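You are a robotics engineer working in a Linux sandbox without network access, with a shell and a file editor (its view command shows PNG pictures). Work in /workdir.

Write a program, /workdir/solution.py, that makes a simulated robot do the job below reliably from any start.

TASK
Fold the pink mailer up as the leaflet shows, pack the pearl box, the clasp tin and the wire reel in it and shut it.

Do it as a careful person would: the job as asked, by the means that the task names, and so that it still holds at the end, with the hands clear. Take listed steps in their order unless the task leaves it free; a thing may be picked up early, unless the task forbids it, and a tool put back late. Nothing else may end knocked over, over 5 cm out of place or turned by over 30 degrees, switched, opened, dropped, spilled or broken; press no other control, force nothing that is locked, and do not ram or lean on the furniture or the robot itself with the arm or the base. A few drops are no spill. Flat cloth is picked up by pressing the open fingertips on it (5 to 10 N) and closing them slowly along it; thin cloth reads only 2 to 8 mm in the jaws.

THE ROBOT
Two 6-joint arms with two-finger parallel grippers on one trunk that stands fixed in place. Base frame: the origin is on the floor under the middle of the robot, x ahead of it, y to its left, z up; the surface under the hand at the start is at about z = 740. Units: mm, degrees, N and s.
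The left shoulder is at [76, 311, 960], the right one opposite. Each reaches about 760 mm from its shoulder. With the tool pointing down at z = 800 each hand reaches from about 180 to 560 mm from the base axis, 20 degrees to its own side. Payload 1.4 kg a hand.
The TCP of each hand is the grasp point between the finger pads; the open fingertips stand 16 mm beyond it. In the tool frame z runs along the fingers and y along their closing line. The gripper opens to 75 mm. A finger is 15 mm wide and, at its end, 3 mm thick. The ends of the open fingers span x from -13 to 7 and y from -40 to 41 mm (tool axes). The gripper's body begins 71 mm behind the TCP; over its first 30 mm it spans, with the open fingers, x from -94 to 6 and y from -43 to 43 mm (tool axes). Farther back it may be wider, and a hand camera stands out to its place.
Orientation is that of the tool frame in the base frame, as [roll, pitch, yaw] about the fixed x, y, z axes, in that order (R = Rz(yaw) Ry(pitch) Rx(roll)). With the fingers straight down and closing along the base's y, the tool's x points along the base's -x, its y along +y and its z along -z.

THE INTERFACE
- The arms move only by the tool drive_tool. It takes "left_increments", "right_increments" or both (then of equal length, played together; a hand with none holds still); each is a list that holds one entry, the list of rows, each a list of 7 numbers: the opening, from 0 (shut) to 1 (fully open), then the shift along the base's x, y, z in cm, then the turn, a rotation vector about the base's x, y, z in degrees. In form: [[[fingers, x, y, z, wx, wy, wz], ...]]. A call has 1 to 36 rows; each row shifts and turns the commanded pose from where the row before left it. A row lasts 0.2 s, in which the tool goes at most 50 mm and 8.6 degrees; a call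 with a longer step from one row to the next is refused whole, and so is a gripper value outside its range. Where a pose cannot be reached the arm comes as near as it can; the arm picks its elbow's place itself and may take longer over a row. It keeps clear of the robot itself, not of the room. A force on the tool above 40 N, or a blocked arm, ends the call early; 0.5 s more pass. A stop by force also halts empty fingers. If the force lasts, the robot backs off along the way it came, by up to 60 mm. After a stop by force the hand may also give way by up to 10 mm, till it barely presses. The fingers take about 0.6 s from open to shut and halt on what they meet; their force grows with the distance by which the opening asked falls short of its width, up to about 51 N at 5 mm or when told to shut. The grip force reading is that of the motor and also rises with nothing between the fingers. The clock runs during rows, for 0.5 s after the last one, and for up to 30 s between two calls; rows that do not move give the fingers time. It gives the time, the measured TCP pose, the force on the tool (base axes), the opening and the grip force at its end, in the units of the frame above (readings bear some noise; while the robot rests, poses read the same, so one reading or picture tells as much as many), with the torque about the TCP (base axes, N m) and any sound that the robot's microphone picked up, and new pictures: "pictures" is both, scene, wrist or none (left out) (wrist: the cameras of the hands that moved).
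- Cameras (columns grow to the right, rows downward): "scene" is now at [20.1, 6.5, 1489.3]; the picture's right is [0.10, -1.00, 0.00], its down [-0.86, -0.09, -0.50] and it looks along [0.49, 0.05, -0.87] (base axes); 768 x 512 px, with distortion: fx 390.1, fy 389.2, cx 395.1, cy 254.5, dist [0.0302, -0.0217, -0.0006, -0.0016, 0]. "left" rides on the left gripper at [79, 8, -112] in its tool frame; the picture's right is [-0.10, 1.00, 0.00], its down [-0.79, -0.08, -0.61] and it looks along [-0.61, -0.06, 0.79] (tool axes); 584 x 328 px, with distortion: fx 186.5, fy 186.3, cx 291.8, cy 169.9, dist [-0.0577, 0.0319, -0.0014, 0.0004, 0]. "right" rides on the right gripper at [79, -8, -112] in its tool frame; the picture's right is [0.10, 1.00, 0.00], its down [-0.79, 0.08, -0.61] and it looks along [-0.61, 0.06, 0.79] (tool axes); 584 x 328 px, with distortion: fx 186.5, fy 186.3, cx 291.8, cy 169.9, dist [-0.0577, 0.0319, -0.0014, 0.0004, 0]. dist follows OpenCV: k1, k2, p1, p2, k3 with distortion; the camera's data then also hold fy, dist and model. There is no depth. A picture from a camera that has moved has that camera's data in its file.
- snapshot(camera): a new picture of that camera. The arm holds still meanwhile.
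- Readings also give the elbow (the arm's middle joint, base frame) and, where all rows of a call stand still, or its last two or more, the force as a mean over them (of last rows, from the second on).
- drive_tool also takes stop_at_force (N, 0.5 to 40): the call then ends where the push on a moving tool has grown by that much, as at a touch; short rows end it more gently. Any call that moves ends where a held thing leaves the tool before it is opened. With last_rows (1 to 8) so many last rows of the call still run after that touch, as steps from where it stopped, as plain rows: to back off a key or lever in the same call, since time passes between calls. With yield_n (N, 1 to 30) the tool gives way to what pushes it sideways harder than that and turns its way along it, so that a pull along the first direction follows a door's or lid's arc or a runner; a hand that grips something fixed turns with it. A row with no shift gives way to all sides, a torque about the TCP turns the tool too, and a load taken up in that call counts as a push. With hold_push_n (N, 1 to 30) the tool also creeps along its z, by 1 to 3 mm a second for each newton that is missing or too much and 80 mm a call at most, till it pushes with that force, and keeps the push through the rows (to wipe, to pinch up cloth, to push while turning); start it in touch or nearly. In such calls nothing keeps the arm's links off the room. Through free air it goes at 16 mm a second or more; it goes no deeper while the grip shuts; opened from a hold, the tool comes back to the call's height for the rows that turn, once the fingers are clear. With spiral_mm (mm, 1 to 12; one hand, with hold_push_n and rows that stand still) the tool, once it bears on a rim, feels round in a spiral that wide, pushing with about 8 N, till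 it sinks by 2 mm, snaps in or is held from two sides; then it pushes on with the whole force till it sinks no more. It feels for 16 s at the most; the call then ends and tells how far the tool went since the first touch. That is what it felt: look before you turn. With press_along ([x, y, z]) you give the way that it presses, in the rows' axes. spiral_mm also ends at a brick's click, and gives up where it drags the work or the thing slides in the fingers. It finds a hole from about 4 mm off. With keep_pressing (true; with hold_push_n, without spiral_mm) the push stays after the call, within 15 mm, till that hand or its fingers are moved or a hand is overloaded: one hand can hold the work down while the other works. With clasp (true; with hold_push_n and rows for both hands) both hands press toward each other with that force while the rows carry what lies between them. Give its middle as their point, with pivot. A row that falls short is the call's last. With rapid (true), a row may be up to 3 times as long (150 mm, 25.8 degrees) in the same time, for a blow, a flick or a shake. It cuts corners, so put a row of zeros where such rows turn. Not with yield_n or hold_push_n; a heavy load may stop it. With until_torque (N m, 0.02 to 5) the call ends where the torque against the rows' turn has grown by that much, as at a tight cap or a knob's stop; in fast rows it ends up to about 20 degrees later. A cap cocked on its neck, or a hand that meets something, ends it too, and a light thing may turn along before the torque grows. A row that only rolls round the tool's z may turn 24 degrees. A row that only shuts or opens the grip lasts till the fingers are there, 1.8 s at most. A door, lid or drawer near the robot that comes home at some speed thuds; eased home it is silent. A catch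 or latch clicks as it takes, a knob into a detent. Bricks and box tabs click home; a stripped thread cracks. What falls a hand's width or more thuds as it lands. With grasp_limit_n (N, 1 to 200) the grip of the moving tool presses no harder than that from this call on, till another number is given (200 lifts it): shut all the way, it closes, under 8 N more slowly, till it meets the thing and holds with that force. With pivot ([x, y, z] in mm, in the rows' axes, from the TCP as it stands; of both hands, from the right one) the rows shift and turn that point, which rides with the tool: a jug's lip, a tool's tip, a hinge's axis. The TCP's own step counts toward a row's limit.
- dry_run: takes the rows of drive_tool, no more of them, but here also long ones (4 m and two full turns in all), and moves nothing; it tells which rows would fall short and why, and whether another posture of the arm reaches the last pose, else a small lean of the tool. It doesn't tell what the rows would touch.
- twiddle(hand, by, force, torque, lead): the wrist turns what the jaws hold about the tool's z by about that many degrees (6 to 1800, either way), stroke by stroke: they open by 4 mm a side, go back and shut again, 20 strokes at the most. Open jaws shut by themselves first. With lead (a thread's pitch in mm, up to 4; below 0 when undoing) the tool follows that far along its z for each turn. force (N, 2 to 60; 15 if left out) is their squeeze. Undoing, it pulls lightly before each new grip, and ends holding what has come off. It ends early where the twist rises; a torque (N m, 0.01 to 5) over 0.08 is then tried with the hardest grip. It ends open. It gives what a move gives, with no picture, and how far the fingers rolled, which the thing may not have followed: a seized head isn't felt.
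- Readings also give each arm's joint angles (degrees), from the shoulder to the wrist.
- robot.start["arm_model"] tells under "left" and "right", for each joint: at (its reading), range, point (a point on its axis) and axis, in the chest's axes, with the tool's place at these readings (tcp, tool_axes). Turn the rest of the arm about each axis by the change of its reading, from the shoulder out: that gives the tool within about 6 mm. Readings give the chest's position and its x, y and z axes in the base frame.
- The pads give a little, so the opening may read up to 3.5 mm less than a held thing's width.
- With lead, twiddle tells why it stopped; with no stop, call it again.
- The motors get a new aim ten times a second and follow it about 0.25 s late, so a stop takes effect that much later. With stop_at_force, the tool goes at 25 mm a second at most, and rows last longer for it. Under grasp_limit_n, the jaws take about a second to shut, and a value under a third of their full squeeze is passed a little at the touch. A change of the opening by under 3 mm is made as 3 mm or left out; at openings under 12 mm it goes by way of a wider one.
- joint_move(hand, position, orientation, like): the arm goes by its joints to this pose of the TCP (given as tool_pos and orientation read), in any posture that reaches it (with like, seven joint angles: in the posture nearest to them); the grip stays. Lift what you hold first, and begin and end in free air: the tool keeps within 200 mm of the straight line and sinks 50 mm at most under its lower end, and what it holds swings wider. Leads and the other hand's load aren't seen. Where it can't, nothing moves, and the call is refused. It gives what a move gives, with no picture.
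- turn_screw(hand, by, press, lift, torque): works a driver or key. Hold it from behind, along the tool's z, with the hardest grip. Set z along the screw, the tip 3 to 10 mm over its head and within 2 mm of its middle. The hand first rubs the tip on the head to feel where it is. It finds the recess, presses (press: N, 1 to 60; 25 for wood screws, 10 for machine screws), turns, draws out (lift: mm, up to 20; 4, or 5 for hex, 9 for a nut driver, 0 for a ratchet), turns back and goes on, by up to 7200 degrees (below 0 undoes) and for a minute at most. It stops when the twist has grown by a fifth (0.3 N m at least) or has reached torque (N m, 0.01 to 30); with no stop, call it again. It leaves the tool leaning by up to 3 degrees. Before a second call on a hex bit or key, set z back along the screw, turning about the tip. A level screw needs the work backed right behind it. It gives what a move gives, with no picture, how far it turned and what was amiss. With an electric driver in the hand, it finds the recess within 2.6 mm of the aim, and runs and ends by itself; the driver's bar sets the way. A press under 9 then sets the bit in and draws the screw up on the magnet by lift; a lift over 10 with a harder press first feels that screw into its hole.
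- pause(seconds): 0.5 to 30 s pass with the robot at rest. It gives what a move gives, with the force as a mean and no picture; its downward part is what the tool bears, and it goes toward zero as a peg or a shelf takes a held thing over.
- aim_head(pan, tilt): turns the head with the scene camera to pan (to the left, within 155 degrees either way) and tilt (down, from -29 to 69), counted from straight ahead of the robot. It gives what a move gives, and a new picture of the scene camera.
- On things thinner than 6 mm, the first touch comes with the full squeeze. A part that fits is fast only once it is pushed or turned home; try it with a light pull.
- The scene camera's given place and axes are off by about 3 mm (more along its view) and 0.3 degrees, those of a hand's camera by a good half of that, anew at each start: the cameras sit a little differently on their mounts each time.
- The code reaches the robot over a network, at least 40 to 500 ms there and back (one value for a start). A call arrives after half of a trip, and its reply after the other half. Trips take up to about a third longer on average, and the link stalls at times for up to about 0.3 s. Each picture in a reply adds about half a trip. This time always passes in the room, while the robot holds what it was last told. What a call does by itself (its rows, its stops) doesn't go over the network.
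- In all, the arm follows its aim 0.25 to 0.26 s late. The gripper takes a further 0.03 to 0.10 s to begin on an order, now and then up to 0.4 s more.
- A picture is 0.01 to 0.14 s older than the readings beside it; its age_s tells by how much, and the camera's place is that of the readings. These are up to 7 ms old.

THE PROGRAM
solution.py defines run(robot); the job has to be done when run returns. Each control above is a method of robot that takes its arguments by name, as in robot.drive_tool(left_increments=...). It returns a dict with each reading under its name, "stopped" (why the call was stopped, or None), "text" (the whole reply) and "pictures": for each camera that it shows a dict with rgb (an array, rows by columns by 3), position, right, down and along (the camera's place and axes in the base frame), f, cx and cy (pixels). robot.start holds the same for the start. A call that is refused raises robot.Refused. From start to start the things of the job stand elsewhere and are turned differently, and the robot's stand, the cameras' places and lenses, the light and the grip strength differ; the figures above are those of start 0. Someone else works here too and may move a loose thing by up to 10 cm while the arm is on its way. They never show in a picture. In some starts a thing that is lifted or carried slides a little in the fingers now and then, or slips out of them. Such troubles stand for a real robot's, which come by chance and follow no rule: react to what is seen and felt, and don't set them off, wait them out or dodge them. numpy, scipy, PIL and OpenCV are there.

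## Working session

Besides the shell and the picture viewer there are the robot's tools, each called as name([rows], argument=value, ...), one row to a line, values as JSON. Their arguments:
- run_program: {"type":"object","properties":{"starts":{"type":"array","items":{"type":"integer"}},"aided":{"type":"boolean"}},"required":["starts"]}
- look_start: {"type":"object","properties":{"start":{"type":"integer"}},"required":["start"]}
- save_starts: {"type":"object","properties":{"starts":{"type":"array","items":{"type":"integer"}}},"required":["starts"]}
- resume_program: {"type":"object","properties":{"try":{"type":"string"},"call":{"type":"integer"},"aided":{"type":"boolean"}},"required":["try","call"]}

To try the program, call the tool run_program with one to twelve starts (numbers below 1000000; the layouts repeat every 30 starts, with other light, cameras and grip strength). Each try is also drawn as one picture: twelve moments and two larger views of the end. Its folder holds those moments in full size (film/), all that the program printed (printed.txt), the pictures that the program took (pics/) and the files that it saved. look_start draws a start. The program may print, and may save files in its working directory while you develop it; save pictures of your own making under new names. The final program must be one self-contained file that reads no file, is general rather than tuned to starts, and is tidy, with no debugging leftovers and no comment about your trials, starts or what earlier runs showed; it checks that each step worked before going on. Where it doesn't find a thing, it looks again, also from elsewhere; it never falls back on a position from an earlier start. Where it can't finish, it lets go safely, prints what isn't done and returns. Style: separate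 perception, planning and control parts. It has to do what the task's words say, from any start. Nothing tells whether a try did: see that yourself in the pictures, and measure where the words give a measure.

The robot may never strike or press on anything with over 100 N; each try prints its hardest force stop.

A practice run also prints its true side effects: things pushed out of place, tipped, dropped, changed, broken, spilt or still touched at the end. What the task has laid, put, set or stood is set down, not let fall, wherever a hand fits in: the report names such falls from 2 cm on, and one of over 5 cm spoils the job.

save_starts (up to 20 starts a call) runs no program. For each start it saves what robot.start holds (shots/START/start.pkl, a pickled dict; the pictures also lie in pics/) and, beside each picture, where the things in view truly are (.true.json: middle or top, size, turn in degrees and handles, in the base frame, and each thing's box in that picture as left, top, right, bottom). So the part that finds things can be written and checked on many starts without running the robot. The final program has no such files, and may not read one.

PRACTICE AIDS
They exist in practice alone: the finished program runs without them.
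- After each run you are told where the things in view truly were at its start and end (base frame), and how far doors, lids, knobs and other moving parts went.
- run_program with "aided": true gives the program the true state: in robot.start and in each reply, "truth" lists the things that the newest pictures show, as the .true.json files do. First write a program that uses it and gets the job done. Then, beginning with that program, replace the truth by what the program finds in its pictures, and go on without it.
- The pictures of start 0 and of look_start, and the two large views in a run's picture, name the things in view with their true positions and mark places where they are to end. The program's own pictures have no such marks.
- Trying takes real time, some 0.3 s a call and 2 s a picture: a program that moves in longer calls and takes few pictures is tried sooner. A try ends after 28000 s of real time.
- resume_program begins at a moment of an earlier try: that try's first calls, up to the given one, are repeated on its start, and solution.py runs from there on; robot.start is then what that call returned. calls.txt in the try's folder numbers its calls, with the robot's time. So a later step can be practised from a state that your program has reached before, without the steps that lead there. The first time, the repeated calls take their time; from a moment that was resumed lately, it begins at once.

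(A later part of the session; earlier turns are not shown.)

```bash
cd /workdir; ls; ls dev src; wc -l src/*.py dev/h.py dev/steps.py dev/clear.py; cat dev/mk.sh; cat dev/last.sh
```

```text
__pycache__
dev
geo0.py
ortho0.py
pics
runs
shots
solution.py
src
start0
dev:
c1.py
c2.py
c3.py
c4.py
c5.py
c6.py
c7.py
cal.pkl
calib.txt
cam.py
clear.py
e1.py
e10.py
e11.py
e12.py
e13.py
e14.py
e15.py
e16.py
e17.py
e18.py
e19.py
e2.py
e20.py
e21.py
e22.py
e23.py
e24.py
e25.py
e26.py
e3.py
e4.py
e5.py
e6.py
e7.py
e8.py
e9.py
flat.py
h.py
kin.py
last.sh
lib0.py
lib1.py
mk.sh
model.py
mont.py
off.py
steps.py
t.py
t1.py
t2.py
t3.py
t4.py
t5.py

src:
a_geom.py
b_arm.py
c_mailer.py
f_control.py
   93 src/a_geom.py
  102 src/b_arm.py
   88 src/c_mailer.py
  180 src/f_control.py
   66 dev/h.py
  481 dev/steps.py
   86 dev/clear.py
 1096 total
# usage: mk.sh experiment.py [checkpoint file]
cd /workdir
{ cat src/a_geom.py src/b_arm.py src/c_mailer.py src/f_control.py dev/h.py; echo "CALIB=$(cat dev/calib.txt)"; if [ -n "$2" ]; then echo "STATE='$(cat $2)'"; else echo STATE=None; fi; cat dev/steps.py dev/$1; } > solution.py
python3 -m py_compile solution.py
cd /workdir; cat $(ls -d runs/* | tail -1)/printed.txt | cut -c1-${1:-220}
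```

```bash
cd /workdir; cat src/a_geom.py src/b_arm.py src/c_mailer.py
```

```text
"""Folds a roll-end mailer from its flat blank, packs three things in it and shuts it.

Parts: geometry and models, perception, planning, control, and the job itself.
Units are mm, degrees and N. The mailer's own frame has X to the right of someone
who faces its front wall, Y towards the lid and Z up from the table.
"""
from dataclasses import dataclass, field, replace

import cv2
import numpy as np
from scipy.ndimage import map_coordinates
from scipy.optimize import least_squares
from scipy.spatial.transform import Rotation

TABLE_Z = 740.0
LEFT, RIGHT = "left", "right"
SIDES = (LEFT, RIGHT)
SIGN = {LEFT: -1, RIGHT: 1}
OTHER = {LEFT: RIGHT, RIGHT: LEFT}
EX, EY, EZ = np.eye(3)


class Failure(Exception):
    """A step of the job cannot be finished."""


# ======================================================================================
# Geometry
# ======================================================================================

def vec(*values):
    return np.array(values, float)


def unit(v):
    v = np.asarray(v, float)
    return v / np.linalg.norm(v)


def sin(degrees):
    return np.sin(np.radians(degrees))


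def cos(degrees):
    return np.cos(np.radians(degrees))


def wrap(degrees, period=360.0):
    return (degrees + period / 2) % period - period / 2


def turn(rotation_vector):
    """Rotation matrix of a rotation vector in degrees."""
    return cv2.Rodrigues(np.radians(np.asarray(rotation_vector, float)))[0]


def turn_vector(matrix):
    return Rotation.from_matrix(matrix).as_rotvec(degrees=True)


def tool_axes(along, camera_side):
    """Tool orientation with the fingers pointing along a direction and the camera to one side."""
    z = unit(along)
    x = unit(np.asarray(camera_side, float) - z * (z @ camera_side))
    return np.column_stack([x, np.cross(z, x), z])


@dataclass
class Pose:
    p: np.ndarray
    R: np.ndarray = field(default_factory=lambda: np.eye(3))

    def __matmul__(self, other):
        return Pose(self.p + self.R @ other.p, self.R @ other.R)

    def inverse(self):
        return Pose(-self.R.T @ self.p, self.R.T)

    def apply(self, points):
        return np.asarray(points, float) @ self.R.T + self.p

    def shifted(self, offset):
        return Pose(self.p + offset, self.R)

    def turned(self, rotation_vector, about):
        R = turn(rotation_vector)
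        return Pose(about + R @ (self.p - about), R @ self.R)

    def towards(self, other, share):
        return Pose(self.p + share * (other.p - self.p),
                    turn(share * turn_vector(other.R @ self.R.T)) @ self.R)


# ======================================================================================
# Model of an arm
# ======================================================================================

JOINT_LOW = vec(-148, -88, 20, -88, 2, -118)
JOINT_HIGH = vec(173, 118, 175, 88, 178, 118)
JOINT_STIFFNESS = vec(80, 80, 80, 10, 10, 10) * 1000 * np.pi / 180    # N mm per degree
JOINT_FRICTION = vec(0.12, 0.37, 0.22, 0.29, 0.27, 0.2)                # degrees of lag
UNSEEN_FLEX = 0.06    # share of a joint's wind-up that lies beyond its motor's reading
UPPER_ARM, FOREARM, WRIST_LINK = 264.0, vec(-60, 0, 245), 74.0
WRIST_TO_TCP = vec(44.2, 0, 166.2)
TCP_TO_TIP = Pose(vec(3, 0, 15))
FULL_GAP = 75.0


class ArmModel:
    """Kinematics of one arm, as its motors read it and as it truly stands.

    The errors are six joint offsets, the shift and tilt of the arm's foot, and the
    shift and tilt of the hand camera on its mount.
    """

    ERROR_SPREAD = vec(1.2, 2, 2.5, 3, 2, 2, 5, 5, 4, 0.8, 0.8, 1.7, 1.7, 2.2, 0.2, 0.2)

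    def __init__(self, side):
        self.sign = SIGN[side]
        self.foot = vec(60, -300 * self.sign, 960)
        self.errors = np.zeros(16)

    def chain(self, q):
        """Points on the six joint axes, the axes, and the TCP's pose."""
        R = turn(EZ * self.sign * q[0])
        shoulder, pitch_axis = self.foot + 20 * R[:, 0], R[:, 1]
        R = R @ turn(EY * q[1])
        elbow = shoulder + UPPER_ARM * R[:, 2]
        R = R @ turn(EY * q[2])
        wrist = elbow + R @ FOREARM
        R = R @ turn(EY * q[3])
        knuckle, swing_axis = wrist + WRIST_LINK * R[:, 2], self.sign * R[:, 0]
        R = R @ turn(EX * self.sign * (q[4] - 90)) @ turn(EZ * self.sign * q[5])
        points = np.array([self.foot, shoulder, elbow, wrist, knuckle, knuckle])
        axes = np.array([self.sign * EZ, pitch_axis, pitch_axis, pitch_axis, swing_axis,
                         self.sign * R[:, 2]])
        return points, axes, Pose(knuckle + R @ WRIST_TO_TCP, R)

    def read_tcp(self, q):
        return self.chain(q)[2]

    def read_joints(self, tcp):
        """Joint angles for a TCP pose as it is read; a pose too far off gives a straight elbow."""
        knuckle = tcp.p - tcp.R @ WRIST_TO_TCP - self.foot
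        heading = np.degrees(np.arctan2(knuckle[1], knuckle[0]))
        plane = turn(EZ * heading)
        along = plane.T @ tcp.R[:, 2]
        pitch = np.degrees(np.arctan2(along[0], along[2])) % 360
        swing = -np.degrees(np.arcsin(np.clip(along[1], -1, 1)))
        wrist = plane.T @ knuckle - 20 * EX - WRIST_LINK * vec(sin(pitch), 0, cos(pitch))
        forearm = np.linalg.norm(FOREARM)
        bend = np.arccos(np.clip((wrist @ wrist - UPPER_ARM ** 2 - forearm ** 2)
                                 / (2 * UPPER_ARM * forearm), -1, 1))
        shoulder = np.degrees(np.arctan2(wrist[0], wrist[2])
                              - np.arctan2(forearm * np.sin(bend), UPPER_ARM + forearm * np.cos(bend)))
        elbow = np.degrees(bend + np.arctan2(-FOREARM[0], FOREARM[2]))
        roll = (plane @ turn(EY * pitch) @ turn(EX * swing)).T @ tcp.R
        return vec(self.sign * heading, shoulder, elbow, pitch - shoulder - elbow,
                   90 + self.sign * swing, self.sign * np.degrees(np.arctan2(roll[1, 0], roll[0, 0])))

    def footing(self, errors):
        tilt = turn([errors[9], errors[10], 0])
        return Pose(self.foot + errors[6:9] - tilt @ self.foot, tilt)

    def tip(self, q, errors=None):
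        """True pose of the point between the fingertips at these joint readings."""
        errors = self.errors if errors is None else errors
        return self.footing(errors) @ self.read_tcp(q + errors[:6]) @ TCP_TO_TIP

    def joints(self, tip):
        """Joint readings at which the fingertips truly have this pose."""
        tcp = self.footing(self.errors).inverse() @ tip @ TCP_TO_TIP.inverse()
        return self.read_joints(tcp) - self.errors[:6]

    def camera(self, q, mount, errors=None):
        """True pose of the hand camera, whose given pose in the tool's frame is mount."""
        errors = self.errors if errors is None else errors
        true_mount = Pose(mount.p + errors[11:14], mount.R @ turn([errors[14], errors[15], 0]))
        return self.tip(q, errors) @ TCP_TO_TIP.inverse() @ true_mount

    def margin(self, tip):
        """Degrees that the joints have left to their limits at this pose."""
        q = self.joints(tip)
        return min((q - JOINT_LOW).min(), (JOINT_HIGH - q).min())

    def jacobian(self, q, point):
        """Shift of a point on the tool (mm) and turn of the tool per degree of each joint."""
        points, axes, _ = self.chain(q)
        return np.vstack([np.radians(np.cross(axes, point - points)).T, axes.T])

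    def wind_up(self, q, force, point):
        """How far the soft joints must be aimed past q to exert this force at this point."""
        return np.degrees(self.jacobian(q, point)[:3].T @ force) / JOINT_STIFFNESS


# ======================================================================================
# Model of the mailer
# ======================================================================================

CARD = 3.0
HALF_WIDTH, HALF_DEPTH, WALL = 98.2, 56.5, 63.0
FRONT, BACK = "front", "back"
END_SIGN = {FRONT: -1, BACK: 1}


@dataclass
class Panel:
    """A panel of the flat blank: it hangs on its parent by a crease and reaches outward from it."""
    parent: str
    crease: np.ndarray
    outward: np.ndarray
    outline: np.ndarray

    @property
    def axis(self):
        return np.cross(self.outward, EZ)

    @property
    def length(self):
        return ((self.outline - self.crease) @ self.outward).max()


def blank_panels():
    def panel(parent, crease, outward, outline):
        return Panel(parent, vec(*crease, 0), outward, np.array([(x, y, 0.0) for x, y in outline]))

    def mirrored(half):
        return half + [(-x, y) for x, y in half[::-1]]

    notch = [(11.5 * sin(a), -119.5 + 11.5 * cos(a)) for a in (12, 38, 64, 90)]
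    corner = [(63 + 20 * cos(a), 266 + 20 * sin(a)) for a in np.linspace(0, 90, 5)]
    ear = [(95, 58.5), (143, 58.5), (147, 62), (147, 104), (124, 118), (95, 118)]
    panels = {
        "base": panel(None, (0, 0), EY, mirrored([(98.2, -56.5), (98.2, 56.5)])),
        "front wall": panel("base", (0, -56.5), -EY, mirrored(notch + [(95, -119.5), (95, -56.5)])),
        "back wall": panel("base", (0, 56.5), EY, mirrored([(95, 56.5), (95, 119.5)])),
        "lid": panel("back wall", (0, 119.5), EY, mirrored([(87, 119.5), (87, 229)])),
        "tuck": panel("lid", (0, 229), EY, mirrored([(83, 229)] + corner))}
    for side, sign in SIGN.items():
        for name, parent, crease, outline in (
                ("front ear", "front wall", (95, -88), [(x, -y) for x, y in ear[::-1]]),
                ("back ear", "back wall", (95, 88), ear),
                ("outer wall", "base", (98.2, 0),
                 [(98.2, -57.5), (161.2, -57.5), (161.2, 57.5), (98.2, 57.5)]),
                ("wall top", side + " outer wall", (161.2, 0),
                 [(161.2, -57.5), (168.1, -54), (168.1, 54), (161.2, 57.5)]),
                ("inner wall", side + " wall top", (168.1, 0),
                 [(168.1, -54), (230, -52), (230, 52), (168.1, 54)]),
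                ("lid wing", "lid", (87, 190),
                 [(87, 122), (100, 126), (114, 136), (127, 152), (137, 173), (138, 207), (87, 224)])):
            panels[f"{side} {name}"] = panel(parent, (sign * crease[0], crease[1]), sign * EX,
                                             [(sign * x, y) for x, y in outline[::sign]])
    return panels


PANELS = blank_panels()
CREASES = [name for name in PANELS if name != "base"]


@dataclass
class Mailer:
    """Where the mailer lies and how far each crease is folded."""
    frame: Pose
    angles: dict = field(default_factory=lambda: dict.fromkeys(CREASES, 0.0))

    def folded(self, angles):
        return Mailer(self.frame, {**self.angles, **angles})

    def placements(self):
        """For each panel, the pose that takes its middle plane from the blank to the mailer's frame."""
        poses = {"base": Pose(EZ * CARD / 2)}
        for name in CREASES:
            panel = PANELS[name]
            fold = Pose(np.zeros(3)).turned(panel.axis * self.angles[name], panel.crease)
            poses[name] = poses[panel.parent] @ fold
        return poses

    def face(self, name):
        """A panel's frame: at its crease, x along the crease, y outward, z the way it folds."""
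        panel = PANELS[name]
        return self.placements()[name] @ Pose(panel.crease, np.column_stack([panel.axis, panel.outward, EZ]))
```

```bash
cd /workdir; cat src/f_control.py dev/h.py
```

```text
# ======================================================================================
# Control
# ======================================================================================

@dataclass
class Goal:
    """Where the fingertips are to be, how far apart, and the force that they are to exert.

    The force acts at `contact`, a point in the frame of the fingertips.
    """
    pose: Pose
    gap: float = 0.0
    force: np.ndarray = field(default_factory=lambda: np.zeros(3))
    contact: np.ndarray = field(default_factory=lambda: np.zeros(3))

    def towards(self, other, share):
        def mix(a, b):
            return a + share * (np.asarray(b, float) - a)
        return Goal(self.pose.towards(other.pose, share), other.gap,
                    mix(self.force, other.force), mix(self.contact, other.contact))

    def seen_from(self, frame):
        """This goal, given in a frame, in the coordinates that the frame is given in."""
        return replace(self, pose=frame @ self.pose, force=frame.R @ self.force)


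class Hand:
    """State of one arm: what it was last told and what it last read."""

    MOST_LAG, MOST_TWIST = 106.0, 20.5    # aimed farther off than this, an arm counts as blocked

    def __init__(self, side, reply):
        self.side = side
        self.model = ArmModel(side)
        self.read(reply)
        self.aim, self.trim = self.q.copy(), np.zeros(6)
        self.goal = Goal(self.tip, self.gap)

    def read(self, reply):
        orientation = Rotation.from_euler("xyz", reply[self.side + "_orientation"], degrees=True)
        self.tcp = Pose(vec(*reply[self.side + "_tool_pos"]), orientation.as_matrix())
        self.q = self.model.read_joints(self.tcp)
        self.gap = min(reply[self.side + "_finger_gap"], FULL_GAP)
        self.force = -vec(*reply[self.side + "_force"])

    @property
    def tip(self):
        return self.model.tip(self.q - UNSEEN_FLEX * (self.aim - self.q))

    def forget_aim(self):
        """After a stop the robot goes on from where it stands, not from where it was sent."""
        self.aim = self.q.copy()
        self.trim = np.zeros(6)
        self.goal = Goal(self.tip, self.goal.gap)

    def aim_for(self, goal):
        q = self.model.joints(goal.pose)
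        wind_up = (1 + UNSEEN_FLEX) * self.model.wind_up(q, goal.force, goal.pose.apply(goal.contact))
        slack = self.model.read_tcp(q).inverse() @ self.model.read_tcp(q + wind_up)
        wind_up /= max(1.0, np.linalg.norm(slack.p) / self.MOST_LAG,
                       np.linalg.norm(turn_vector(slack.R)) / self.MOST_TWIST)
        return np.clip(q + wind_up, JOINT_LOW + 2, JOINT_HIGH - 2)


class Motion:
    """Moves the two soft arms along goals for their true fingertips."""

    ROW_TIME, MAX_ROWS = 0.2, 36

    def __init__(self, robot):
        self.robot = robot
        self.hands = {side: Hand(side, robot.start) for side in SIDES}
        self.reply = robot.start

    def __getitem__(self, side):
        return self.hands[side]

    def _rows(self, hand, aims):
        """Rows of drive_tool that lead through these (joint aim, gap) pairs."""
        rows, before = [], hand.model.read_tcp(hand.aim)
        for q, gap in aims:
            after = hand.model.read_tcp(q)
            shift, spin = after.p - before.p, turn_vector(after.R @ before.R.T)
            parts = int(max(np.linalg.norm(shift) / 48, np.linalg.norm(spin) / 8.4)) + 1
            rows += [[float(v) for v in (gap / FULL_GAP, *shift / parts / 10, *spin / parts)]] * parts
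            before = after
        return rows

    def _play(self, aims, rest=0, **options):
        rows = {side: self._rows(self[side], aims[side]) for side in aims}
        count = max(len(r) for r in rows.values()) + rest
        for side, r in rows.items():
            r += [[r[-1][0]] + [0.0] * 6] * (count - len(r))
            self[side].aim = aims[side][-1][0]
        for first in range(0, count, self.MAX_ROWS):
            self.reply = self.robot.drive_tool(
                **{side + "_increments": [r[first:first + self.MAX_ROWS]] for side, r in rows.items()},
                **options)
            for hand in self.hands.values():
                hand.read(self.reply)
            if self.reply["stopped"] or "short" in self.reply["text"]:
                for side in SIDES if self.reply["stopped"] else rows:
                    self[side].forget_aim()
                return False
        return True

    def move(self, paths, speed=120.0, rest=0, keep_trim=False, **options):
        """Leads the hands along straight lines through lists of goals, in step with each other."""
        aims = {side: [] for side in paths}
        for index in range(max(len(goals) for goals in paths.values())):
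            legs = {side: (self[side].goal, goals[min(index, len(goals) - 1)])
                    for side, goals in paths.items()}
            length = max(max(np.linalg.norm(b.pose.p - a.pose.p),
                             3 * np.linalg.norm(turn_vector(b.pose.R @ a.pose.R.T)),
                             3 * np.linalg.norm(b.force - a.force)) for a, b in legs.values())
            count = int(length / (speed * self.ROW_TIME)) + 1
            for side, (a, b) in legs.items():
                aims[side] += [(self[side].aim_for(a.towards(b, (k + 1) / count)), b.gap)
                               for k in range(count)]
                self[side].goal = b
        for side, path in aims.items():
            hand, old_trim = self[side], self[side].trim
            if not keep_trim:
                last_leg = path[-1][0] - (path[-3][0] if len(path) > 2 else hand.aim - old_trim)
                hand.trim = JOINT_FRICTION * np.tanh(last_leg / 0.5)
            aims[side] = [(q + old_trim + (hand.trim - old_trim) * (k + 1) / len(path), gap)
                          for k, (q, gap) in enumerate(path)]
        return self._play(aims, rest, **options)

    def travel(self, goals, **options):
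        """Takes the hands through free air to one goal each, joint by joint."""
        for _ in range(3):
            arrived = self._swing(goals, **options)
            astray = [side for side in goals if np.abs(self[side].aim - self[side].q).max() > 1.2]
            for side in astray:
                self[side].forget_aim()
            if not arrived or not astray:
                break
        return arrived

    def _swing(self, goals, **options):
        ends = {side: self[side].aim_for(goal) for side, goal in goals.items()}
        count = int(max(np.linalg.norm((ends[side] - self[side].aim) * vec(1.4, 1.4, 1.3, 1.2, 1, 1))
                        for side in goals) / 7) + 2
        shares = np.linspace(0, 1, count + 1)[1:]
        shares = (shares + shares ** 2 * (3 - 2 * shares)) / 2
        aims = {}
        for side, goal in goals.items():
            hand, way = self[side], ends[side] - self[side].aim
            hand.goal, hand.trim = goal, JOINT_FRICTION * np.tanh(way / 0.5)
            aims[side] = [(hand.aim + s * (way + hand.trim), goal.gap) for s in shares]
        return self._play(aims, **options)

    def settle(self, *sides, tolerance=1.2, tries=3, ignore=None):
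        """Trims the aims till the fingertips are at their goals, but for the direction `ignore`."""
        for _ in range(tries):
            aims = {}
            for side in sides:
                hand = self[side]
                tip, goal = hand.tip, hand.goal.pose
                miss, twist = goal.p - tip.p, turn_vector(goal.R @ tip.R.T)
                if ignore is not None:
                    miss = miss - ignore * (miss @ ignore)
                if np.linalg.norm(miss) > tolerance or np.linalg.norm(twist) > tolerance:
                    step = hand.model.joints(Pose(tip.p + miss, goal.R)) - hand.model.joints(tip)
                    step *= min(1.0, 4.0 / np.abs(step).max())
                    hand.trim = hand.trim + step
                    aims[side] = [(hand.aim + step / 2, hand.goal.gap), (hand.aim + step, hand.goal.gap)]
            if not aims:
                return
            self._play(aims)

    def set_gap(self, gaps, limit=None):
        """Opens or shuts the fingers where the hands stand, and waits for them."""
        for side, gap in gaps.items():
            self[side].goal = replace(self[side].goal, gap=gap)
        options = {} if limit is None else {"grasp_limit_n": limit}
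        self._play({side: [(self[side].aim, gap)] for side, gap in gaps.items()}, rest=3, **options)


import pickle, base64
np.set_printoptions(precision=1, suppress=True, linewidth=200)
def short(n):
    n=n[12:]
    return 'tuck' if 'tuck' in n else n
def abbr(n): return ''.join(w[0] for w in n.split()).upper() if ' ' in n else n
def things(r):
    t=r.get('truth',[])
    return t['things'] if isinstance(t,dict) else t
class Spy:
    def __init__(s,robot,n=0): s.robot=robot; s.start=robot.start; s.Refused=robot.Refused; s.n=n; s.log=[]; s.tag=''; s.ang={}; s.items={}; s.fresh=set(); s.M=None; s.m=None; s.take(robot.start)
    def take(s,r):
        seen={}
        for x in things(r):
            if x['name']=='pink mailer': s.M=Pose(vec(*x['centre'][:2],740),turn(EZ*x['yaw'])); s.raw=(x['centre'],x['yaw'],x['tilt'])
            elif 'now' in x: s.ang[short(x['name'])]=x['now']; seen[short(x['name'])]=x
            elif 'pink' not in x['name']: s.items[x['name']]=x
        if not seen or s.M is None: return
        s.fresh=set(seen); ax=lambda n: s.M.R.T@vec(*seen[n]['axis'])
        def tilt(n,e):
            u=ax(n)*(-1 if 'right' in n else 1)*e; return np.degrees(np.arctan2(u[2],u[1]*e))
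        def put(n,v):
            if n not in s.fresh and len(v): s.ang[n]=float(np.mean(v)); s.fresh.add(n)
        for end,e in END_SIGN.items(): put(end+' wall',[tilt(n,e) for n in seen if n.endswith(end+' ear')])
        if 'back wall' in s.fresh: put('lid',[wrap(tilt(n,1)-s.ang['back wall']) for n in seen if 'wing' in n])
    def __getattr__(s,k):
        def f(**kw):
            r=getattr(s.robot,k)(**kw); s.n+=1; s.take(r)
            s.log.append(dict(n=s.n,tag=s.tag,call=k,r=dict(r),errors={h:s.m[h].model.errors.copy() for h in SIDES} if s.m else None))
            odd=[x for x in r['text'].split('\n') if not x.startswith(('left_','right_','chest','head','time_s','left joints','right joints','stops so far'))]
            if odd and k!='snapshot': print('   !',s.n,' | '.join(odd)[:260])
            return r
        return f
    def save(s): pickle.dump(s.log,open('log.pkl','wb'))
class X:
    """experiment helper, all in the mailer frame"""
    def __init__(s,robot,start=None,state=None):
        s.spy=Spy(robot); s.m=Motion(s.spy); s.spy.m=s.m; s.M=s.spy.M
        if state:
            d=pickle.loads(base64.b64decode(state)); s.spy.n=d['n']; s.spy.ang=dict(d['ang'],**s.spy.ang); s.M=Pose(*d['M']); s.spy.M=s.spy.M or s.M
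            for h in SIDES:
                a=s.m[h]; a.model.errors,a.aim,a.trim,g=d[h]; a.goal=Goal(Pose(g[0],g[1]),*g[2:])
        else:
            for h in SIDES: s.m[h].model.errors=np.array(CALIB[start][h]); s.m[h].forget_aim()
    def ckpt(s,name):
        d=dict(n=s.spy.n,ang=s.spy.ang,M=(s.M.p,s.M.R))
        for h in SIDES: a=s.m[h]; g=a.goal; d[h]=(a.model.errors,a.aim,a.trim,(g.pose.p,g.pose.R,g.gap,g.force,g.contact))
        open(f'ck_{name}.txt','w').write(base64.b64encode(pickle.dumps(d)).decode()); print('CKPT',name,s.spy.n)
    def W(s,h,g):
        w=g.seen_from(s.M); mg=s.m[h].model.margin(w.pose)
        if mg<2: print('   MARGIN',h,g.pose.p,s.m[h].model.joints(w.pose))
        return w
    def move(s,left=None,right=None,**kw): return s.m.move({h:[s.W(h,g) for g in (p if isinstance(p,list) else [p])] for h,p in ((LEFT,left),(RIGHT,right)) if p is not None},**kw)
    def travel(s,left=None,right=None,**kw): return s.m.travel({h:s.W(h,g) for h,g in ((LEFT,left),(RIGHT,right)) if g is not None},**kw)
    def goal(s,h): return s.m[h].goal.seen_from(s.M.inverse())
    def tip(s,h): return s.M.inverse()@s.m[h].tip
    def sync(s): s.see(); s.M=s.spy.M
    def see(s,*cams):
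        for c in cams or ('scene',): s.spy.snapshot(camera=c)
    def show(s,tag,*hs):
        o=f'{s.spy.n} {tag}:'
        for h in hs:
            t=s.tip(h); g=s.goal(h); o+=f' {h[0]} {t.p} e{t.p-g.pose.p} r{turn_vector(t.R@g.pose.R.T)} F{s.M.R.T@s.m[h].force} g{s.m[h].gap}'
        print(o,'\n     ',*[int(v) for v in s.spy.raw[0][:2]],*[int(v) for v in s.spy.raw[1:]],' '.join(f'{abbr(k)}{v:.0f}'+'?'*(k not in s.spy.fresh) for k,v in sorted(s.spy.ang.items()) if abs(v)>1.5))
def park(x,*hs):
    x.m.travel({h:Goal(Pose(vec(270,-SIGN[h]*400,930),tool_axes(-EZ,-EX)),0) for h in hs})
```

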